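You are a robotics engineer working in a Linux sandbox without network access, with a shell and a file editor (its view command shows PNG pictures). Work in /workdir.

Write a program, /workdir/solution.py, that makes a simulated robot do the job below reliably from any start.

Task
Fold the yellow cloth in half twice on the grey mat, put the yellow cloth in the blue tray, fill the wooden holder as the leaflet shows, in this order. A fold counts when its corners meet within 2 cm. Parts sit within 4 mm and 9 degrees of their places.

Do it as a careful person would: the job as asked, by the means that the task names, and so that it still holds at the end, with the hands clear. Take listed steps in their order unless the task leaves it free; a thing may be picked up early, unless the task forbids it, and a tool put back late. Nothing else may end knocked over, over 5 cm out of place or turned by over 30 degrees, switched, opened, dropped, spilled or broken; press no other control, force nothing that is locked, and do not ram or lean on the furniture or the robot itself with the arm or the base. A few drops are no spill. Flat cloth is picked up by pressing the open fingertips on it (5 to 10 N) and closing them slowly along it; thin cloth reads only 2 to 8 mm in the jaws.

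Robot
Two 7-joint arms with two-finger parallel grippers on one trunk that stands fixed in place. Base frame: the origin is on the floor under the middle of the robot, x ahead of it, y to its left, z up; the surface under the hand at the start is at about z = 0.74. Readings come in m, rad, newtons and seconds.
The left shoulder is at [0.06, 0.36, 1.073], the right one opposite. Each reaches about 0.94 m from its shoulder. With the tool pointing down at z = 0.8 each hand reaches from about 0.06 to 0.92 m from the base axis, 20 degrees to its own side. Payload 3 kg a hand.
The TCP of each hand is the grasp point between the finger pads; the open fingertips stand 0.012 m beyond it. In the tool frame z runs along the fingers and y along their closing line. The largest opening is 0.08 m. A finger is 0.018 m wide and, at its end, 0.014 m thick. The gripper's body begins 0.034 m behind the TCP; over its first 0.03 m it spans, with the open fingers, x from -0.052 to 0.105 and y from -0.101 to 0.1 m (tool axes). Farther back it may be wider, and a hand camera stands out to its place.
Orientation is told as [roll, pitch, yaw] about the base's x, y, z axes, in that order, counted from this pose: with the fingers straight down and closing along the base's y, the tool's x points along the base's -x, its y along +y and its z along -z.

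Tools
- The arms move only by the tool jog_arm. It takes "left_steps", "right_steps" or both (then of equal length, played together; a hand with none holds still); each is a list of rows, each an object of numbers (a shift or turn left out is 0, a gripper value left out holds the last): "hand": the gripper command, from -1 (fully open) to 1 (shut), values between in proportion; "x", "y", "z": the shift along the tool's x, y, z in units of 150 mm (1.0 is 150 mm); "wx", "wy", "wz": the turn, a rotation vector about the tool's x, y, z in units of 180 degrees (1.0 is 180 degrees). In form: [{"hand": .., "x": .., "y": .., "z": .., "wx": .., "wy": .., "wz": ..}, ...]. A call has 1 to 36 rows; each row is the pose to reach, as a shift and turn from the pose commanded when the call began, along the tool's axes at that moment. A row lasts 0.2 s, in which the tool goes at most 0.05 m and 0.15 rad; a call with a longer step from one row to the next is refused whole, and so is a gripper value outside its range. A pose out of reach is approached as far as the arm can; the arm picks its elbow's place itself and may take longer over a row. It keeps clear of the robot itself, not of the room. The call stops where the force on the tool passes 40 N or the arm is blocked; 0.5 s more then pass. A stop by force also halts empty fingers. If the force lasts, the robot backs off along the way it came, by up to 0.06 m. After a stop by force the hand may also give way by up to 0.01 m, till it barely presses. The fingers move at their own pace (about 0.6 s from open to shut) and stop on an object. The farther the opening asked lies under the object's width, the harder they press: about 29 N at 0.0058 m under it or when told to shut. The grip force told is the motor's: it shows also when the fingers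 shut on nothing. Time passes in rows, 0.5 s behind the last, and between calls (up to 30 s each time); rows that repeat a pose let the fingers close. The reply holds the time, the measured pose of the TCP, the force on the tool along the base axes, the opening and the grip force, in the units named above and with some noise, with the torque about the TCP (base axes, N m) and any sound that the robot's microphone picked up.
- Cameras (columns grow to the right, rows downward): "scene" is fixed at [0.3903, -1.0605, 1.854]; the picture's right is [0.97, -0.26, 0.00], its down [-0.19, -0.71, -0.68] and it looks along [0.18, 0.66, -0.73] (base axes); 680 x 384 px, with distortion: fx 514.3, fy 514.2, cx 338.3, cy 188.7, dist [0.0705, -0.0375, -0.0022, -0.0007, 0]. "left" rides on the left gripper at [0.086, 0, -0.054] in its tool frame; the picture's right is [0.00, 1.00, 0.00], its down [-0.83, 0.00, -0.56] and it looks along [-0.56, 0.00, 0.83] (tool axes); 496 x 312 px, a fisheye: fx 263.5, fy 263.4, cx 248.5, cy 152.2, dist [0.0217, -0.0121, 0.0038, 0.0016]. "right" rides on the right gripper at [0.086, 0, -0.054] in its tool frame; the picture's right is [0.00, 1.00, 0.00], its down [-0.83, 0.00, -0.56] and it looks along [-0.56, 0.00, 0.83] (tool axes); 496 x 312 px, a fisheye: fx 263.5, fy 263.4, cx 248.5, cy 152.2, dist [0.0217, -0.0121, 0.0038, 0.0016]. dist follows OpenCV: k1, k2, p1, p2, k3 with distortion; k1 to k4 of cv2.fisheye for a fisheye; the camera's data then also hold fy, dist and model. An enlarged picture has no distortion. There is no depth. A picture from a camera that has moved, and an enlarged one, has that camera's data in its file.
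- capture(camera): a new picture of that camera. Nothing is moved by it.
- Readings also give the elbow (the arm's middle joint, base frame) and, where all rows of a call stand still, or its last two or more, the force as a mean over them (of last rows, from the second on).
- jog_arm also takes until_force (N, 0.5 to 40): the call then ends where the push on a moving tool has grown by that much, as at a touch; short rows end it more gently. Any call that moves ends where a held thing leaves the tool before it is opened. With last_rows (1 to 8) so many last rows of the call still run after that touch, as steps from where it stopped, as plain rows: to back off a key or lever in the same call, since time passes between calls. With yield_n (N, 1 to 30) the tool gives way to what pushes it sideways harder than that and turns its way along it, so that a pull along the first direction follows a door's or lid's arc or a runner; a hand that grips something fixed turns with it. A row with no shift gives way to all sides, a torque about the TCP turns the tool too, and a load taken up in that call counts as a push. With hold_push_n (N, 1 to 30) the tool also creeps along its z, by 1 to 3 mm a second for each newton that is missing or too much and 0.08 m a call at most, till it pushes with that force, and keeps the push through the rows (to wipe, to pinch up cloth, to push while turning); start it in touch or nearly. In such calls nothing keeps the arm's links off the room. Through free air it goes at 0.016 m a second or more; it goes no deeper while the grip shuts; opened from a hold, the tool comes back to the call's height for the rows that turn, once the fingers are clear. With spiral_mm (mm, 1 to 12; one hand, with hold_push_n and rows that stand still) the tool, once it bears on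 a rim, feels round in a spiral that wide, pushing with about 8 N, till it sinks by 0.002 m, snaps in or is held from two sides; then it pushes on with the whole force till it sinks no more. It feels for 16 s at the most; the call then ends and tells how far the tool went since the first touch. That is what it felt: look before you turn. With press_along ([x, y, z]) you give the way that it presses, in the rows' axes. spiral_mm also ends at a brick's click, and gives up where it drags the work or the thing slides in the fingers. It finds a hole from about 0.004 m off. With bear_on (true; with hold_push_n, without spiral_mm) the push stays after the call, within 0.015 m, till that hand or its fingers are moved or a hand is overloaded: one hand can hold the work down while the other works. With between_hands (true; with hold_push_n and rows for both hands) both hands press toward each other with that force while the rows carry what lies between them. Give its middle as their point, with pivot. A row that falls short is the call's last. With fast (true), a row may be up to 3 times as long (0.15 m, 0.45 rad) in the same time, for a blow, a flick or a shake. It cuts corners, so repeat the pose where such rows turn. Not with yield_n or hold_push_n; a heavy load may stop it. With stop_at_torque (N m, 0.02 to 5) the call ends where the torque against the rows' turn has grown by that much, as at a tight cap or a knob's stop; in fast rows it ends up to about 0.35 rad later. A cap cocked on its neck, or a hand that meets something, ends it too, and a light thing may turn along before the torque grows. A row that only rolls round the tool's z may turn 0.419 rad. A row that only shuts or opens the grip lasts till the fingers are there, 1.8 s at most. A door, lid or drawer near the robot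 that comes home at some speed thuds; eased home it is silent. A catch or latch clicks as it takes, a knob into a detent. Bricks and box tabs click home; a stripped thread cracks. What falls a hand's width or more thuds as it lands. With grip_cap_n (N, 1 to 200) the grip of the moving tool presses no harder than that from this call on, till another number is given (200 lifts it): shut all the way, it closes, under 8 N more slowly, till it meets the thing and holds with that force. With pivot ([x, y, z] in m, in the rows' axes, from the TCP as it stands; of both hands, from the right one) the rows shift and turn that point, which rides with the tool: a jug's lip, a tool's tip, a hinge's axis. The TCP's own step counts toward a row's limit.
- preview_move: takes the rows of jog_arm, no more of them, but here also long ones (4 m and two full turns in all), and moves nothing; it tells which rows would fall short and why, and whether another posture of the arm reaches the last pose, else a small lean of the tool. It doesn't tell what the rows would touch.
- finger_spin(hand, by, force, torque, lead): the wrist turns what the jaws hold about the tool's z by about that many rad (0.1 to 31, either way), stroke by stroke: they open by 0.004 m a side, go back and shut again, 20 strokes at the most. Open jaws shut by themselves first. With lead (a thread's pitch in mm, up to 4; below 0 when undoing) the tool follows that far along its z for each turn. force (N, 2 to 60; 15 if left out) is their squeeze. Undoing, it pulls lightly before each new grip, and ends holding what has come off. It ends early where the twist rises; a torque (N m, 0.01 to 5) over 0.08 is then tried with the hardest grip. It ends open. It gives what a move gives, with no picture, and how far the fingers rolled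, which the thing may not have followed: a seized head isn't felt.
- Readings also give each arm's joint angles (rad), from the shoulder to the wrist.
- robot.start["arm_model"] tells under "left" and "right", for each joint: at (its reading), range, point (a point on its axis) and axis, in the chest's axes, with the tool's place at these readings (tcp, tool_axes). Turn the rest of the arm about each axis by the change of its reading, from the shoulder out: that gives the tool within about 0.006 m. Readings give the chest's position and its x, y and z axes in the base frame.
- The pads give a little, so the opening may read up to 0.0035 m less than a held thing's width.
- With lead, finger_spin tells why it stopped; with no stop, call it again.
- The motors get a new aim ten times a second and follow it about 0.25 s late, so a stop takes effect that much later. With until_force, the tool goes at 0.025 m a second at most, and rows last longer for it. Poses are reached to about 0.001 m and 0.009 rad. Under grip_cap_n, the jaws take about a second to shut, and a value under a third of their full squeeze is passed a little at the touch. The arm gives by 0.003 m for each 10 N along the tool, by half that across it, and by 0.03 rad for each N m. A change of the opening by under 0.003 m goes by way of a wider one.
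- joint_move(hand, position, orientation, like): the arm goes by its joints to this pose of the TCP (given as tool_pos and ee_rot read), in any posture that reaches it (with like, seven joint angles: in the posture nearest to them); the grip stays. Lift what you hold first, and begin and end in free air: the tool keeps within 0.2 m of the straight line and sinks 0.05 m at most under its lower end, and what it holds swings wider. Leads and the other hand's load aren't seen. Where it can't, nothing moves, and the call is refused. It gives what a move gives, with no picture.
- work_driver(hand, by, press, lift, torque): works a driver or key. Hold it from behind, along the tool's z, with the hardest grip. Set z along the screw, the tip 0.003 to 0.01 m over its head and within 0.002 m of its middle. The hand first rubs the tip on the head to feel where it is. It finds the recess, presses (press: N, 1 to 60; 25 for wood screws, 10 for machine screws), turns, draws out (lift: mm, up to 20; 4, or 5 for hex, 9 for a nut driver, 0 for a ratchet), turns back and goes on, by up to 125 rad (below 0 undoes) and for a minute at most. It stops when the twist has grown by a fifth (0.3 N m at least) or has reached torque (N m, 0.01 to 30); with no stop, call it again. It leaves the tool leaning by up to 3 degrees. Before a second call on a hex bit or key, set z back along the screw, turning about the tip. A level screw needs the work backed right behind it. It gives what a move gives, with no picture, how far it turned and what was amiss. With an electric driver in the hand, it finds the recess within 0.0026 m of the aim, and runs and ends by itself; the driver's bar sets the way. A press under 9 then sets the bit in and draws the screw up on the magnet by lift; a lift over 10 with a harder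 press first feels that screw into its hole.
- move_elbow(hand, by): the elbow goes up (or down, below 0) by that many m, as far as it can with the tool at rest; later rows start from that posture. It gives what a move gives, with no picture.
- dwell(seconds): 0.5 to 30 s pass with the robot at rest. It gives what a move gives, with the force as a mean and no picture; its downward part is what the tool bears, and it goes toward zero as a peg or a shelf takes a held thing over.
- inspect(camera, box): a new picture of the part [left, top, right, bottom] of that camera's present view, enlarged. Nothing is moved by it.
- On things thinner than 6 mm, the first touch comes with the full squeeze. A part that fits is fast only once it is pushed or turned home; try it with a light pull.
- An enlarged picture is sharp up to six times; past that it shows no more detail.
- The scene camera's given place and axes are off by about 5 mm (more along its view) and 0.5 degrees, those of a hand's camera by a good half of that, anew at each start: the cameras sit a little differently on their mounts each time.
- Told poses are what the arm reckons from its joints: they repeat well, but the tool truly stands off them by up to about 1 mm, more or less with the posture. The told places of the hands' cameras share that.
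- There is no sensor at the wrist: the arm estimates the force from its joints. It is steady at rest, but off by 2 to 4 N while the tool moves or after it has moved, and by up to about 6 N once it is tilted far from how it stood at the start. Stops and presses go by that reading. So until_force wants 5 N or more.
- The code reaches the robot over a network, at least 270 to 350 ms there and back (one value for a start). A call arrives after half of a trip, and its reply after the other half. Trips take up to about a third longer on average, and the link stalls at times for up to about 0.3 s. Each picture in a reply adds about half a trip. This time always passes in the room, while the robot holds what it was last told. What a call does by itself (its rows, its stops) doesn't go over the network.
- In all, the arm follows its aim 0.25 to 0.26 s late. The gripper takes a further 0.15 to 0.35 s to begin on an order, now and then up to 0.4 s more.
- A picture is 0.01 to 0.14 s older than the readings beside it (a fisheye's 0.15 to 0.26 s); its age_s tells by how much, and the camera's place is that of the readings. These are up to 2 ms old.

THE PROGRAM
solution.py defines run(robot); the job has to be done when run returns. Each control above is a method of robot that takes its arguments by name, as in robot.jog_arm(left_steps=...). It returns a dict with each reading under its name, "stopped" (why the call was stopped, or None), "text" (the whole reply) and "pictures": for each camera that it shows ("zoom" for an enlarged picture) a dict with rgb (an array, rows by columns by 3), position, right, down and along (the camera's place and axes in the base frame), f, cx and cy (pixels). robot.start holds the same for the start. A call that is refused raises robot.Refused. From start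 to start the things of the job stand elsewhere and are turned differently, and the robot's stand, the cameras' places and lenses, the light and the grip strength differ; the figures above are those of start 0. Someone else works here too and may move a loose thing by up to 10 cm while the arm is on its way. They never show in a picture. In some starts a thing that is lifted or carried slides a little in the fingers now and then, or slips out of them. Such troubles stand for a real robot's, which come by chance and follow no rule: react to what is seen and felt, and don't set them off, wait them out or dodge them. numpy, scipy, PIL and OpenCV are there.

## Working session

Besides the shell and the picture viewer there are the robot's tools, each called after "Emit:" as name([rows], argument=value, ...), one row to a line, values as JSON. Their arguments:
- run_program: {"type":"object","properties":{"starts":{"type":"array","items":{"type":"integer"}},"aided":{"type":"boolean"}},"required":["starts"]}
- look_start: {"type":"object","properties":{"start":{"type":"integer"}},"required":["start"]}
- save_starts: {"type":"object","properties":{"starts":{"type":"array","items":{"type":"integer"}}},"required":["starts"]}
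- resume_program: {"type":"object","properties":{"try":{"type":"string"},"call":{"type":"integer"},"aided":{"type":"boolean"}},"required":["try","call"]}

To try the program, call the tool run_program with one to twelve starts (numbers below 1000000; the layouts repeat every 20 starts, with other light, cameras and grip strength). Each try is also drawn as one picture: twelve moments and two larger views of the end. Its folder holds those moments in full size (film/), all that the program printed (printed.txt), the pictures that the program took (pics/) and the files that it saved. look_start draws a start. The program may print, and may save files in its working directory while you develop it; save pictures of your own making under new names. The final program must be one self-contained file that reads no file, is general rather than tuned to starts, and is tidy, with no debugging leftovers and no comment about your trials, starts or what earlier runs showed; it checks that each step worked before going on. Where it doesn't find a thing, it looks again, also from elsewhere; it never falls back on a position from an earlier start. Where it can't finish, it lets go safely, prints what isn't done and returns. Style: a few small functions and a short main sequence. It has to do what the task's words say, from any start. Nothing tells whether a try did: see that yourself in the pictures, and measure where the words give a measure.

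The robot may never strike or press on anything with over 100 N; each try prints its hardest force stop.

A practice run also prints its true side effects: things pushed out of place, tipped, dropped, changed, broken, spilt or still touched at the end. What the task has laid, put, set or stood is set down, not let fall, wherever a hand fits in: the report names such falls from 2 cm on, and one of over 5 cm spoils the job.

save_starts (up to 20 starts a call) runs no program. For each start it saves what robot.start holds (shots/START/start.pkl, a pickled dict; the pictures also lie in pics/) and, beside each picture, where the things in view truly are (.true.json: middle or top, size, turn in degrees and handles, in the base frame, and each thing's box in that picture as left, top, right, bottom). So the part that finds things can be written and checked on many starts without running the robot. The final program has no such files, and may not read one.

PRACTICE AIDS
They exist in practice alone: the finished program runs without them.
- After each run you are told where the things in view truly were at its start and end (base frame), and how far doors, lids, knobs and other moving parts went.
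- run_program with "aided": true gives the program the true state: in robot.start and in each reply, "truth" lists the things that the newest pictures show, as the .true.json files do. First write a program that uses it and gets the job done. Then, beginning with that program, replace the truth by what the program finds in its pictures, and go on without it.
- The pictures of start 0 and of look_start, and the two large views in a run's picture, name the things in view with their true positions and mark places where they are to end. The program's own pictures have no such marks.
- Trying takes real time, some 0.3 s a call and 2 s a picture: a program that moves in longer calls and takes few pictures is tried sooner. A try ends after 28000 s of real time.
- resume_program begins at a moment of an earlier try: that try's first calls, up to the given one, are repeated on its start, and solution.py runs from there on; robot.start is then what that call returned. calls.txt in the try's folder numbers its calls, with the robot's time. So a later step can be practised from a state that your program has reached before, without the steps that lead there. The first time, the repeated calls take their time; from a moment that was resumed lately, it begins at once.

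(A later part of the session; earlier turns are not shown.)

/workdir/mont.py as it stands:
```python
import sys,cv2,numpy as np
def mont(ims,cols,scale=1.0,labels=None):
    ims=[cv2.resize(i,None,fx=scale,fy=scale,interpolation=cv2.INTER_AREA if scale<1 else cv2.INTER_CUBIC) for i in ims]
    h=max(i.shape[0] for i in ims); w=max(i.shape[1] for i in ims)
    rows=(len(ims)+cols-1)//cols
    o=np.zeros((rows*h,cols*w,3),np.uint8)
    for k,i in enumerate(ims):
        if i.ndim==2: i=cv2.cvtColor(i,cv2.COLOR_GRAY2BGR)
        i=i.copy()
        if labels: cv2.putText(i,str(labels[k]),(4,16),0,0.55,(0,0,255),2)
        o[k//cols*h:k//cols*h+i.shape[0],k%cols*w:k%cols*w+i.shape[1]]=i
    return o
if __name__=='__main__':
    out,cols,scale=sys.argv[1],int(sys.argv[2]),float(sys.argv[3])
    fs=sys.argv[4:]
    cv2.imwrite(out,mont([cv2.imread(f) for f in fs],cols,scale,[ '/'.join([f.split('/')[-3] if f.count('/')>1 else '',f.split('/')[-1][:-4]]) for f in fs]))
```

View /workdir/v/a.png

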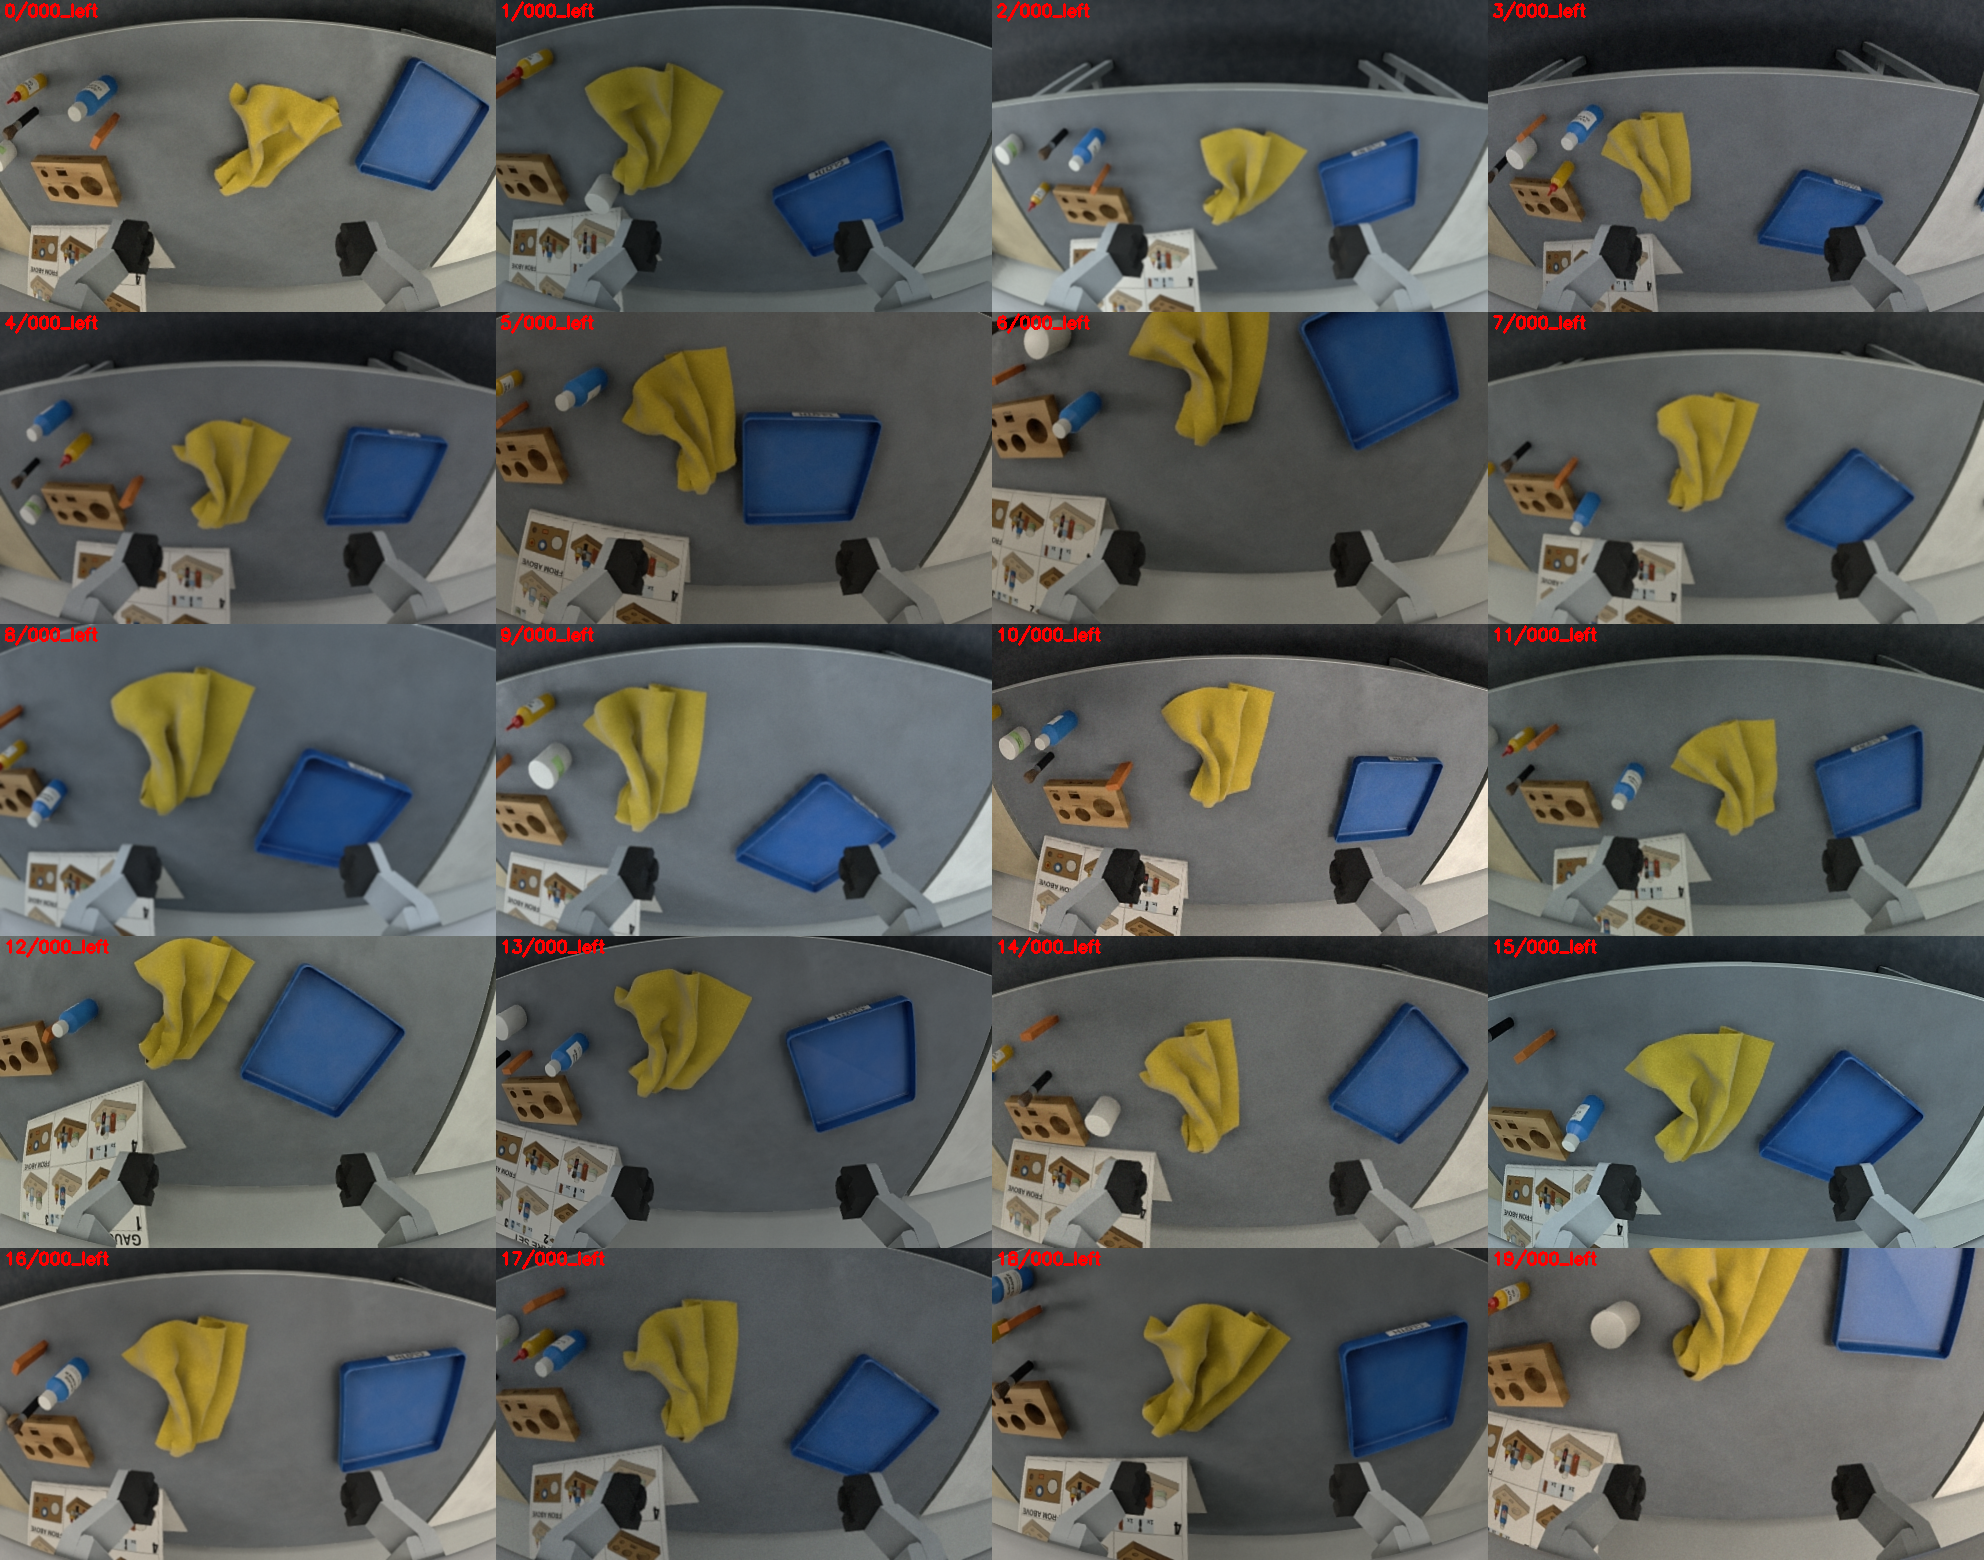

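```bash
cd /workdir; cat > solution.py <<'E'
import numpy as np, time
def run(robot):
    t=time.time()
    print(robot.start.keys())
    r=robot.inspect(camera='scene',box=[410,20,680,250]); print(r['text'],time.time()-t)
    z=r['pictures']; print({k:{a:(b if a!='rgb' else b.shape) for a,b in v.items()} for k,v in z.items()})
    r=robot.inspect(camera='scene',box=[480,130,620,240])
    r=robot.inspect(camera='scene',box=[420,100,540,200])
    r=robot.inspect(camera='scene',box=[500,60,670,180])
    r=robot.inspect(camera='right',box=[150,100,350,260]); print(r['text'],time.time()-t)
    z=r['pictures']; print({k:{a:(b if a!='rgb' else b.shape) for a,b in v.items()} for k,v in z.items()})
    r=robot.jog_arm(right_steps=[{'x':-0.1*i,'z':-0.01*i,'wy':-0.012*i} for i in range(1,13)]); print(r['text'],r.keys(),r['pictures'].keys(),time.time()-t)
    r=robot.capture(camera='right');print(r['text'],time.time()-t)
    print(r.get('truth'))
    r=robot.inspect(camera='right',box=[100,40,400,240])
    r=robot.inspect(camera='right',box=[130,60,260,160])
    r=robot.inspect(camera='right',box=[240,60,370,160])
    r=robot.preview_move(right_steps=[{'x':-3.0}]);print(r['text'],r.keys(),time.time()-t)
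    r=robot.dwell(seconds=5);print(r['text'],time.time()-t)
E
```

```text
(no output)
```

Emit:
run_program(starts=[6], aided=true)

```text
start 6: the program ran to its end; ended at 13 s after 12 calls; force stops 0; side effects: none; picture: runs/002_start6/film.png
truly, at the start (base frame, m): yellow cloth middle [0.64, 0.079, 0.758], its own corners [[0.64, 0.116, 0.741], [0.697, 0.065, 0.741], [0.604, -0.036, 0.741], [0.52, 0.16, 0.741]], 31% lying open; grey mat top [0.78, 0.045, 0.74], turned -90.0 degrees; cloth tray top [0.605, 0.341, 0.744], turned -59.0 degrees; finger cot jar middle [0.555, -0.152, 0.769], turned 34.0 degrees; cleaner bottle middle [0.673, -0.114, 0.79], turned -2.0 degrees; oil bottle middle [0.476, -0.438, 0.787], turned 72.0 degrees; dusting brush middle [0.515, -0.22, 0.787], turned -96.0 degrees; deburring stone middle [0.593, -0.254, 0.777], turned -91.0 degrees; wooden holder middle [0.705, -0.285, 0.754], turned -90.0 degrees; blue tray middle [0.605, 0.341, 0.754], turned -59.0 degrees
truly, at the end (base frame, m): yellow cloth middle [0.64, 0.079, 0.758], its own corners [[0.64, 0.116, 0.741], [0.697, 0.065, 0.741], [0.604, -0.036, 0.741], [0.52, 0.16, 0.741]], 31% lying open; grey mat top [0.78, 0.045, 0.74], turned -90.0 degrees; cloth tray top [0.605, 0.341, 0.744], turned -59.0 degrees; finger cot jar middle [0.555, -0.152, 0.769], turned 34.0 degrees; cleaner bottle middle [0.673, -0.114, 0.79], turned -2.0 degrees; oil bottle middle [0.476, -0.438, 0.787], turned 72.0 degrees; dusting brush middle [0.515, -0.22, 0.787], turned -96.0 degrees; deburring stone middle [0.593, -0.254, 0.777], turned -91.0 degrees; wooden holder middle [0.705, -0.285, 0.754], turned -90.0 degrees; blue tray middle [0.605, 0.341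, 0.754], turned -59.0 degrees; leaflet middle [0.965, -0.359, 0.873], turned -91.0 degrees
 'top_z': 0.802, 'own_corners': [[0.64, 0.116, 0.741], [0.697, 0.065, 0.741], [0.604, -0.036, 0.741], [0.52, 0.16, 0.741]], 'lies_open': 0.31}, {'name': 'grey mat', 'top': [0.78, 0.045, 0.74], 'size': [1.26, 0.68], 'yaw': -90.0}, {'name': 'cloth tray', 'top': [0.605, 0.341, 0.744], 'size': [0.209, 0.209], 'yaw': -59.0}, {'name': 'finger cot jar', 'centre': [0.555, -0.152, 0.769], 'size': [0.05, 0.05, 0.058], 'yaw': 34.0, 'tilt': 0, 'foot_top_z': [0.74, 0.798]}, {'name': 'cleaner bottle', 'centre': [0.673, -0.114, 0.79], 'size': [0.038, 0.038, 0.1], 'yaw': -2.0, 'tilt': 0, 'foot_top_z': [0.74, 0.84]}, {'name': 'oil bottle', 'centre': [0.476, -0.438, 0.787], 'size': [0.028, 0.028, 0.094], 'yaw': 72.0, 'tilt': 0, 'foot_top_z': [0.74, 0.834]}, {'name': 'dusting brush', 'centre': [0.515, -0.22, 0.787], 'size': [0.023, 0.023, 0.094], 'yaw': -96.0, 'tilt': 0, 'foot_top_z': [0.74, 0.834]}, {'name': 'deburring stone', 'centre': [0.593, -0.254, 0.777], 'size': [0.025, 0.012, 0.075], 'yaw': -91.0, 'tilt': 0, 'foot_top_z': [0.74, 0.815]}, {'name': 'wooden holder', 'centre': [0.705, -0.285, 0.754], 'size': [0.19, 0.11, 0.028], 'yaw': -90.0, 'tilt': 0, 'foot_top_z': [0.74, 0.768]}, {'name': 'blue tray', 'centre': [0.605, 0.341, 0.754], 'size': [0.215, 0.215, 0.028], 'yaw': -59.0, 'tilt': 0, 'foot_top_z': [0.74, 0.768]}, {'name': 'leaflet', 'centre': [0.965, -0.359, 0.873], 'size': [0.42, 0.193, 0.265], 'yaw': -91.0, 'tilt': 0, 'foot_top_z': [0.74, 1.005]}]
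right hand would fall short: row 1 (row 1: the arm is stretched; short by 0.163 m and 0.0 rad; no clear posture reaches the last pose from here) dict_keys(['stopped', 'text', 'right hand would fall short', 'truth', 'pictures']) 14.705942153930664
t: 13.2
left_tool_pos: [0.6298, 0.1221, 1.0468]
left_ee_rot: [0.001, 0.0, 0.0]
left_ft_force: [0.4, 0.5, 0.8]
left_mean force: [-0.17, 0.66, 0.77]
left_torque: [-0.11, 0.07, -0.11]
left_width: 0.0799
left_grip_force: 0.0
left_joint angles: [0.312, 0.229, 0.091, 1.833, -0.024, 1.082, 0.412]
left_elbow: [0.2019, 0.3058, 1.3618]
right_tool_pos: [0.6437, -0.2621, 1.0395]
right_ee_rot: [-0.001, -0.45, 0.001]
right_ft_force: [-0.6, -0.1, -0.6]
right_mean force: [-0.65, -0.16, -1.08]
right_torque: [0.0, 0.13, 0.06]
right_width: 0.0799
right_grip_force: 0.1
right_joint angles: [0.054, 0.009, 0.112, 2.304, -0.192, 0.393, 0.326]
right_elbow: [0.144, -0.3459, 1.3881]
chest position: [-0.0001, -0.0, 1.073]
chest axes: [[1.0, 0.0, 0.0], [0.0, 1.0, 0.0], [0.0, 0.0, 1.0]] 18.01410436630249
```

```bash
cd /workdir; ls -R runs/002_start6; cat runs/002_start6/calls.txt | cut -c1-200; cut -c1-700 runs/002_start6/printed.txt | head -120 | grep -v -e '^left' -e '^chest'
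```

```text
runs/002_start6:
calls.txt
film
film.png
pics
printed.txt
solution.py

runs/002_start6/film:
00_0s.png
01_0s.png
02_5s.png
03_5s.png
04_5s.png
05_5s.png
06_13s.png
07_13s.png
08_13s.png
09_13s.png
10_13s.png
11_13s.png

runs/002_start6/pics:
000_left.json
000_left.png
000_right.json
000_right.png
000_scene.json
000_scene.png
001_zoom.json
001_zoom.png
002_zoom.json
002_zoom.png
003_zoom.json
003_zoom.png
004_zoom.json
004_zoom.png
005_zoom.json
005_zoom.png
008_right.json
008_right.png
009_zoom.json
009_zoom.png
010_zoom.json
010_zoom.png
011_zoom.json
011_zoom.png
1 0.2 s inspect
2 0.7 s inspect
3 1.1 s inspect
4 1.5 s inspect
5 2.0 s inspect
6 5.3 s jog_arm
7 5.6 s capture
8 6.0 s inspect
9 6.5 s inspect
10 7.0 s inspect
11 7.4 s preview_move
12 13.2 s dwell
dict_keys(['stopped', 'text', 't', 'left_tool_pos', 'left_ee_rot', 'left_ft_force', 'left_torque', 'left_width', 'left_grip_force', 'left_joint angles', 'left_elbow', 'right_tool_pos', 'right_ee_rot', 'right_ft_force', 'right_torque', 'right_width', 'right_grip_force', 'right_joint angles', 'right_elbow', 'chest position', 'chest axes', 'truth', 'pictures', 'arm_model'])
1.69 times; it has an f, cx and cy of its own 1.3980247974395752
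{'zoom': {'position': array([-0.0361, -0.6796,  1.4831]), 'right': array([ 0.6681, -0.744 ,  0.    ]), 'down': array([-0.4678, -0.4201, -0.7776]), 'along': array([ 0.5786,  0.5196, -0.6287]), 'f': 867.2, 'cx': 100.0, 'cy': 281.5, 'age_s': 0.03, 'rgb': (385, 680, 3)}}
2.23 times; it has an f, cx and cy of its own 5.966952323913574
{'zoom': {'position': array([ 0.378 , -0.262 ,  1.0752]), 'right': array([7.e-04, 1.e+00, 6.e-04]), 'down': array([ 0.8267, -0.0009,  0.5627]), 'along': array([ 5.627e-01,  1.000e-04, -8.267e-01]), 'f': 588.3, 'cx': 243.8, 'cy': 175.8, 'age_s': 0.246, 'rgb': (496, 496, 3)}}
t: 5.3
right_tool_pos: [0.6439, -0.2622, 1.0397]
right_ee_rot: [-0.002, -0.449, 0.002]
right_ft_force: [-1.4, -0.7, -0.9]
right_torque: [-0.05, 0.11, 0.08]
right_width: 0.0799
right_grip_force: 0.1
right_joint angles: [0.054, 0.01, 0.112, 2.3, -0.192, 0.394, 0.326]
right_elbow: [0.144, -0.3459, 1.3881]
right joints allow a turn about the tool's z of: [1.745, -3.84]
taken 10.312819957733154
[{'name': 'yellow cloth', 'centre': [0.64, 0.079, 0.758], 'corners': [[0.733, 0.071, 0.774], [0.639, 0.152, 0.741], [0.52, 0.16, 0.741], [0.604, -0.036, 0.741]], 'top_z': 0.802, 'own_corners': [[0.64, 0.116, 0.741], [0.697, 0.065, 0.741], [0.604, -0.036, 0.741], [0.52, 0.16, 0.741]], 'lies_open': 0.31}, {'name': 'grey mat', 'top': [0.78, 0.045, 0.74], 'size': [1.26, 0.68], 'yaw': -90.0}, {'name': 'cloth tray', 'top': [0.605, 0.341, 0.744], 'size': [0.209, 0.209], 'yaw': -59.0}, {'name': 'finger cot jar', 'centre': [0.555, -0.152, 0.769], 'size': [0.05, 0.05, 0.058], 'yaw': 34.0, 'tilt': 0, 'foot_top_z': [0.74, 0.798]}, {'name': 'cleaner bottle', 'centre': [0.673, -0.114, 0.79], 'size': [0.03
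right hand would fall short: row 1 (row 1: the arm is stretched; short by 0.163 m and 0.0 rad; no clear posture reaches the last pose from here) dict_keys(['stopped', 'text', 'right hand would fall short', 'truth', 'pictures']) 14.705942153930664
t: 13.2
right_tool_pos: [0.6437, -0.2621, 1.0395]
right_ee_rot: [-0.001, -0.45, 0.001]
right_ft_force: [-0.6, -0.1, -0.6]
right_mean force: [-0.65, -0.16, -1.08]
right_torque: [0.0, 0.13, 0.06]
right_width: 0.0799
right_grip_force: 0.1
right_joint angles: [0.054, 0.009, 0.112, 2.304, -0.192, 0.393, 0.326]
right_elbow: [0.144, -0.3459, 1.3881]
```

View /workdir/runs/002_start6/film.png

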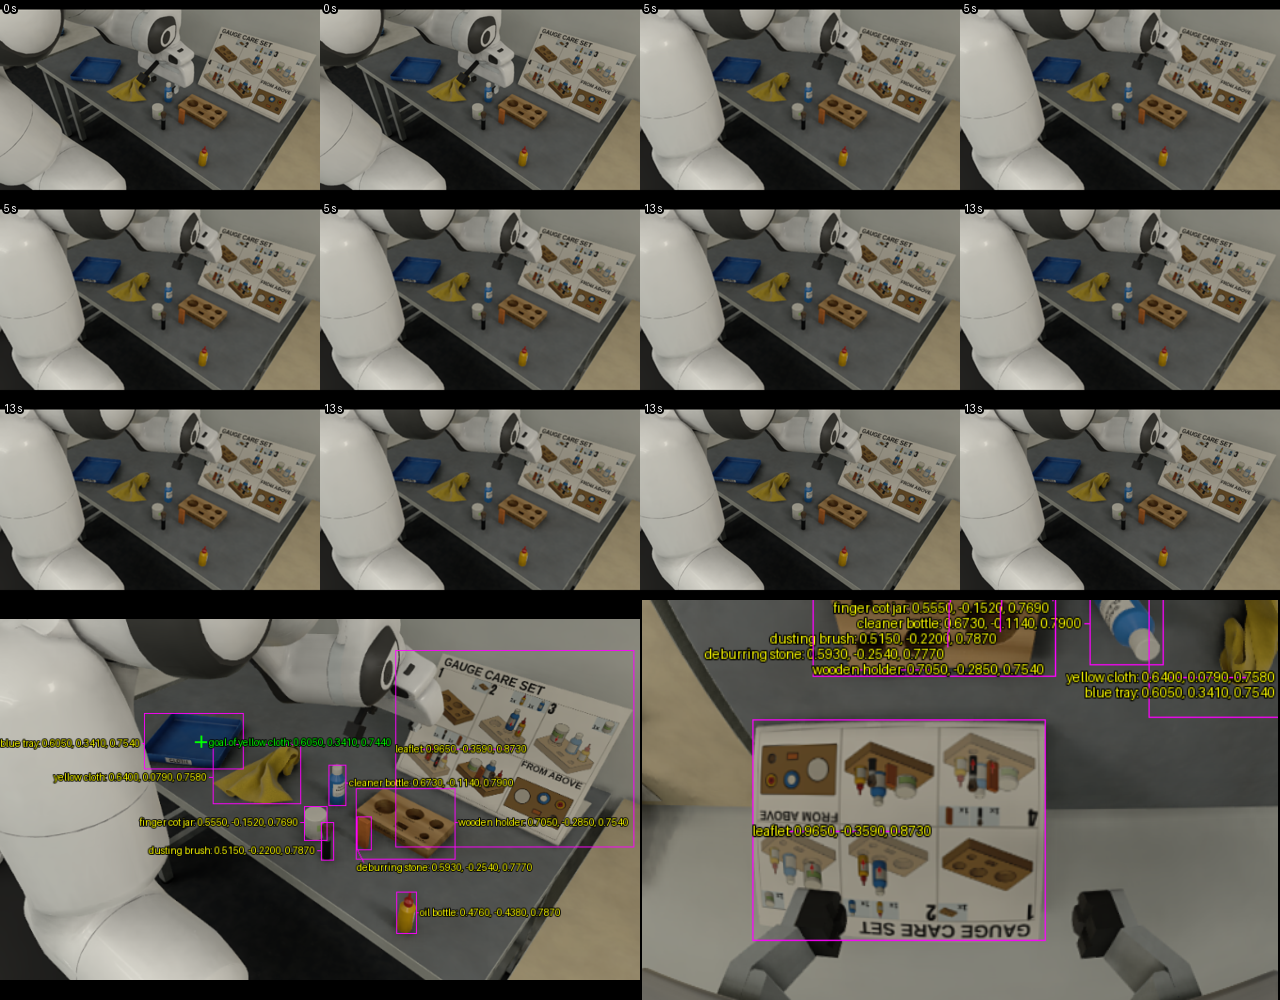

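```bash
cd /workdir; python3 - <<'E'
import cv2
from mont import mont
p='runs/002_start6/pics/'
ims=[cv2.imread(p+f'00{i}_zoom.png') for i in (1,2,3,4)]+[cv2.resize(cv2.imread(p+f'{i:03d}_zoom.png')[::-1,::-1],None,fx=1.35,fy=1.35,interpolation=cv2.INTER_CUBIC) for i in (5,9,10,11)]
cv2.imwrite('v/a.png',mont(ims[:4],2,1.3));cv2.imwrite('v/b.png',mont(ims[4:],2,1))
E
```

```text
(no output)
```

View /workdir/v/a.png

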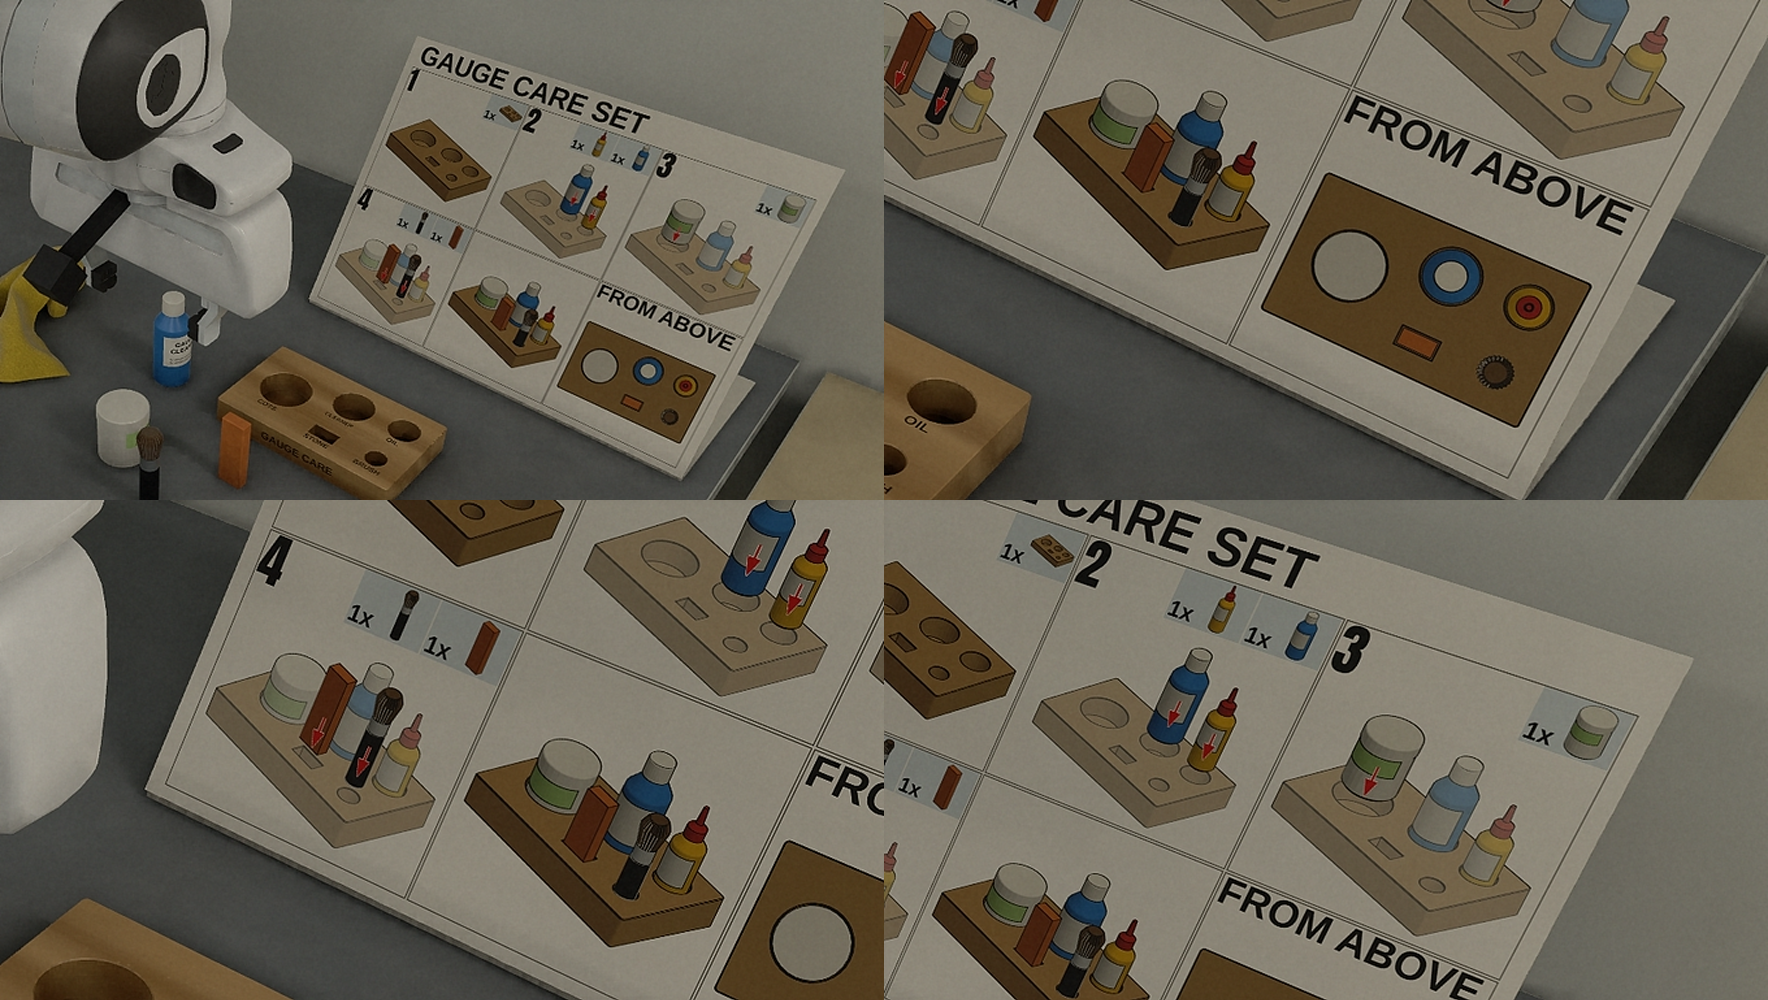

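View /workdir/v/b.png

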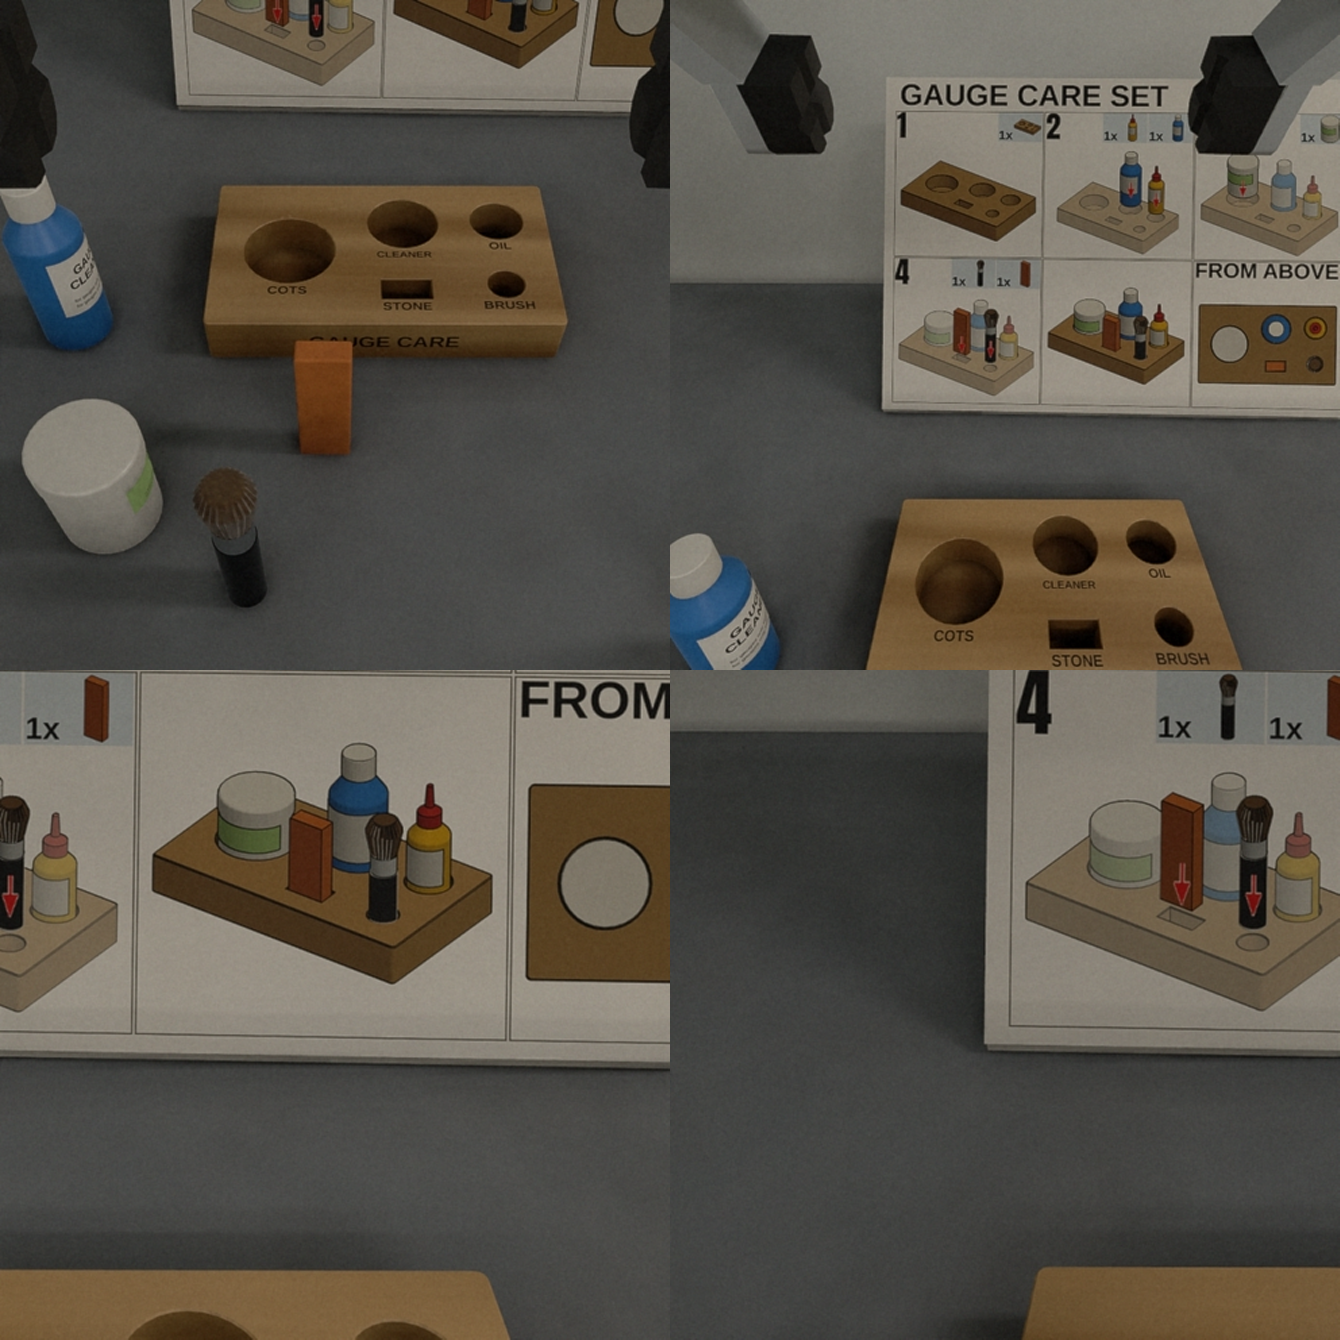

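```bash
cd /workdir; mkdir -p src
cat > src/xlib.py <<'E'
import numpy as np, time, cv2, pickle
from scipy.spatial.transform import Rotation as Rot, Slerp
np.set_printoptions(precision=4,suppress=True,linewidth=200)
R0=np.diag([-1.,1.,-1.])
def ori(yaw=0.,lean=(0,0)):
    """yaw in degrees; lean = horizontal direction (deg magnitude) in which the fingers point"""
    R=Rot.from_euler('z',yaw,degrees=True).as_matrix()@R0
    return Rot.from_rotvec(np.radians([lean[1],-lean[0],0])).as_matrix()@R
def V(*a): return np.hstack(a).astype(float)
class Bot:
    def __init__(s,robot):
        s.robot=robot; s.r=robot.start; s.t0=time.time()
    def pose(s,h):
        return np.array(s.r[h+'_tool_pos']),Rot.from_euler('xyz',s.r[h+'_ee_rot']).as_matrix()@R0
    def truth(s,n='yellow cloth'):
        for t in s.r['truth']:
            if t['name']==n: return t
    def corners(s): return np.array(s.truth()['own_corners'])
    def log(s,m):
        r=s.r
        print(f"[{r['t']:.0f}s/{time.time()-s.t0:.0f}] {m} stop={r['stopped']} L",r['left_tool_pos'],r['left_width'],r['left_ft_force'],'R',r['right_tool_pos'],r['right_width'],r['right_ft_force'])
        if 'truth' in r and s.truth(): t=s.truth(); print('      ',t['own_corners'],t['top_z'],t['lies_open'])
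    def move(s,paths,step=0.04,turn=0.13,**kw):
        """paths: hand -> list of (p,R,width) with None for unchanged"""
        cur={h:s.pose(h) for h in paths}; rows={h:[] for h in paths}
        for k in range(len(next(iter(paths.values())))):
            n=1; seg={}
            for h in paths:
                p,R,w=paths[h][k]
                p=cur[h][0] if p is None else np.array(p,float); R=cur[h][1] if R is None else R
                rv=Rot.from_matrix(R@cur[h][1].T).as_rotvec()
                n=max(n,int(np.ceil(np.linalg.norm(p-cur[h][0])/step)),int(np.ceil(np.linalg.norm(rv)/turn)))
                seg[h]=(p,R,w,rv)
            for h,(p,R,w,rv) in seg.items():
                for i in range(1,n+1):
                    rows[h].append((cur[h][0]+(p-cur[h][0])*i/n,Rot.from_rotvec(rv*i/n).as_matrix()@cur[h][1],w))
                cur[h]=(p,R)
        N=len(next(iter(rows.values())))
        a=0
        while a<N:
            b=min(N,a+36)
            for h in rows:
                R0_=s.pose(h)[1]
                for i in range(a,b):
                    if Rot.from_matrix(R0_.T@rows[h][i][1]).magnitude()>2.8: b=i;break
            args={}
            for h in rows:
                p0,R0_=s.pose(h); st=[]
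                for p,R,w in rows[h][a:b]:
                    d=R0_.T@(p-p0)/0.15; rv=Rot.from_matrix(R0_.T@R).as_rotvec()/np.pi
                    row=dict(zip(('x','y','z','wx','wy','wz'),map(float,(*d,*rv))))
                    if w is not None: row['hand']=float(np.clip(1-w/0.04,-1,1))
                    st.append(row)
                args[h+'_steps']=st
            s.r=s.robot.jog_arm(**args,**kw)
            if s.r['stopped']: print('STOP',s.r['stopped']); break
            a=b
        return s.r
    def go(s,h,p=None,R=None,w=None,**kw): return s.move({h:[(p,R,w)]},**kw)
    def cap(s,c): return s.robot.capture(camera=c)['pictures'][c]
    def zoom_at(s,c,P,rad):
        cam=s.cam(c); uv=project(cam,np.array([P],float))[0]; k=cam['f']*rad/np.linalg.norm(cam['position']-P)
        H,W=cam['rgb'].shape[:2]
        box=[max(0,uv[0]-k*1.3),max(0,uv[1]-k),min(W,uv[0]+k*1.3),min(H,uv[1]+k)]
        try: return s.robot.inspect(camera=c,box=[int(v) for v in box])['pictures']['zoom']
        except s.robot.Refused as e: print('refused',e)
    def cam(s,c):
        st=s.robot.start; cam=dict(st['pictures'][c])
        if c=='scene': return cam
        p0=np.array(st[c+'_tool_pos']);Ra=Rot.from_euler('xyz',st[c+'_ee_rot']).as_matrix()@R0
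        p,R=s.pose(c); D=R@Ra.T
        cam['position']=p+D@(cam['position']-p0)
        for k in('right','down','along'): cam[k]=D@cam[k]
        return cam
def project(cam,P):
    Q=(P-cam['position'])@np.array([cam['right'],cam['down'],cam['along']]).T
    if cam.get('model')=='fisheye':
        r=np.hypot(Q[...,0],Q[...,1])+1e-12; th=np.arctan2(r,Q[...,2]); k=cam['dist']
        sc=th*(1+k[0]*th**2+k[1]*th**4+k[2]*th**6+k[3]*th**8)/r; x,y=Q[...,0]*sc,Q[...,1]*sc
    else:
        x,y=Q[...,0]/Q[...,2],Q[...,1]/Q[...,2]
        if 'dist' in cam:
            k=cam['dist']; r2=x*x+y*y; g=1+k[0]*r2+k[1]*r2**2+k[4]*r2**3
            x,y=x*g+2*k[2]*x*y+k[3]*(r2+2*x*x),y*g+k[2]*(r2+2*y*y)+2*k[3]*x*y
    return np.stack([cam['cx']+cam['f']*x,cam['cy']+cam.get('fy',cam['f'])*y],-1)
def pinch(b,h,xy,R,w=0.04,push=7,z=0.752):
    b.move({h:[(V(xy,0.80),R,w),(V(xy,z+0.012),R,w)]})
    b.go(h,V(xy,z-0.01),R,until_force=6,step=0.003); b.log('touch')
    b.move({h:[(None,None,x) for x in list(np.linspace(w,0,9))+[0,0]]},hold_push_n=push); b.log('pinched')
E
cat > src/e1.py <<'E'
def run(robot):
    b=Bot(robot); C=b.corners(); b.log('start')
    x0=b.truth('grey mat')['top'][0]-0.34
    cr,cl=C[2,:2],C[3,:2]; cen=np.array(b.truth()['centre'])
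    e=(cl-cr)/np.linalg.norm(cl-cr); n=np.array([e[1],-e[0]])
    a=np.degrees(np.arctan2(n[1],n[0]))
    RL=ori(a-90);RR=ori(a+90)
    gl=cl-e*0.014+n*0.022; gr=cr+e*0.014+n*0.022
    b.move({'left':[(V(gl,0.95),RL,0.03)],'right':[(V(gr-e*.1,0.95),ori(60),0.03)]}); b.log('above')
    b.cap('left')
    pinch(b,'left',gl,RL,0.03); print(b.r['text'])
    b.go('left',V(gl+e*0.03,0.79)); b.log('lift'); b.zoom_at('left',b.pose('left')[0],0.04)
    cr=b.corners()[2,:2];gr=cr+e*0.014+n*0.022
    RR=ori(min(a+90,90))
    b.go('right',V(gr,0.95),RR); b.cap('right')
    pinch(b,'right',gr,RR,0.03)
    b.go('right',V(gr,0.79)); b.log('lift'); b.zoom_at('right',b.pose('right')[0],0.04)
    yc=cen[1]+0.06
    for w in (0.2,0.23,0.25,0.27):
        b.move({'left':[(V(x0+.1,yc+w/2,1.08),ori(-90),None)],'right':[(V(x0+.1,yc-w/2,1.08),ori(90),None)]},step=0.025); b.log('hang %.2f'%w)
        if w in(0.2,0.27): b.zoom_at('scene',V(x0+.1,yc,0.92),0.22)
    b.cap('left');b.cap('right')
    def two(pts,**kw):
        b.move({'left':[(V(x,yc+w/2,z),None,None) for x,z in pts],'right':[(V(x,yc-w/2,z),None,None) for x,z in pts]},**kw)
    two([(x0-0.04,1.08),(x0-0.04,0.80),(x0+.32,0.78)],step=0.025); b.log('dragged')
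    b.zoom_at('scene',V(x0+.18,yc,0.75),0.22);b.cap('left');b.cap('right')
    C=b.corners(); xe=C[:2,0].mean()+0.02; xs=x0+.32
    two([((xs+xe)/2+(xs-xe)/2*np.cos(t),0.765+0.10*np.sin(t)) for t in np.linspace(0.2,np.pi,14)],step=0.02); b.log('folded')
    b.zoom_at('scene',V(x0+.18,yc,0.75),0.22);b.cap('left');b.cap('right')
    b.move({h:[(None,None,0.03)]*4 for h in('left','right')}); b.log('open')
    two([(xe,0.95)],step=0.02); b.log('up')
    b.zoom_at('scene',V(x0+.18,yc,0.75),0.22);b.cap('left');b.cap('right')
E
cat src/xlib.py src/e1.py > solution.py
```

```text
(no output)
```

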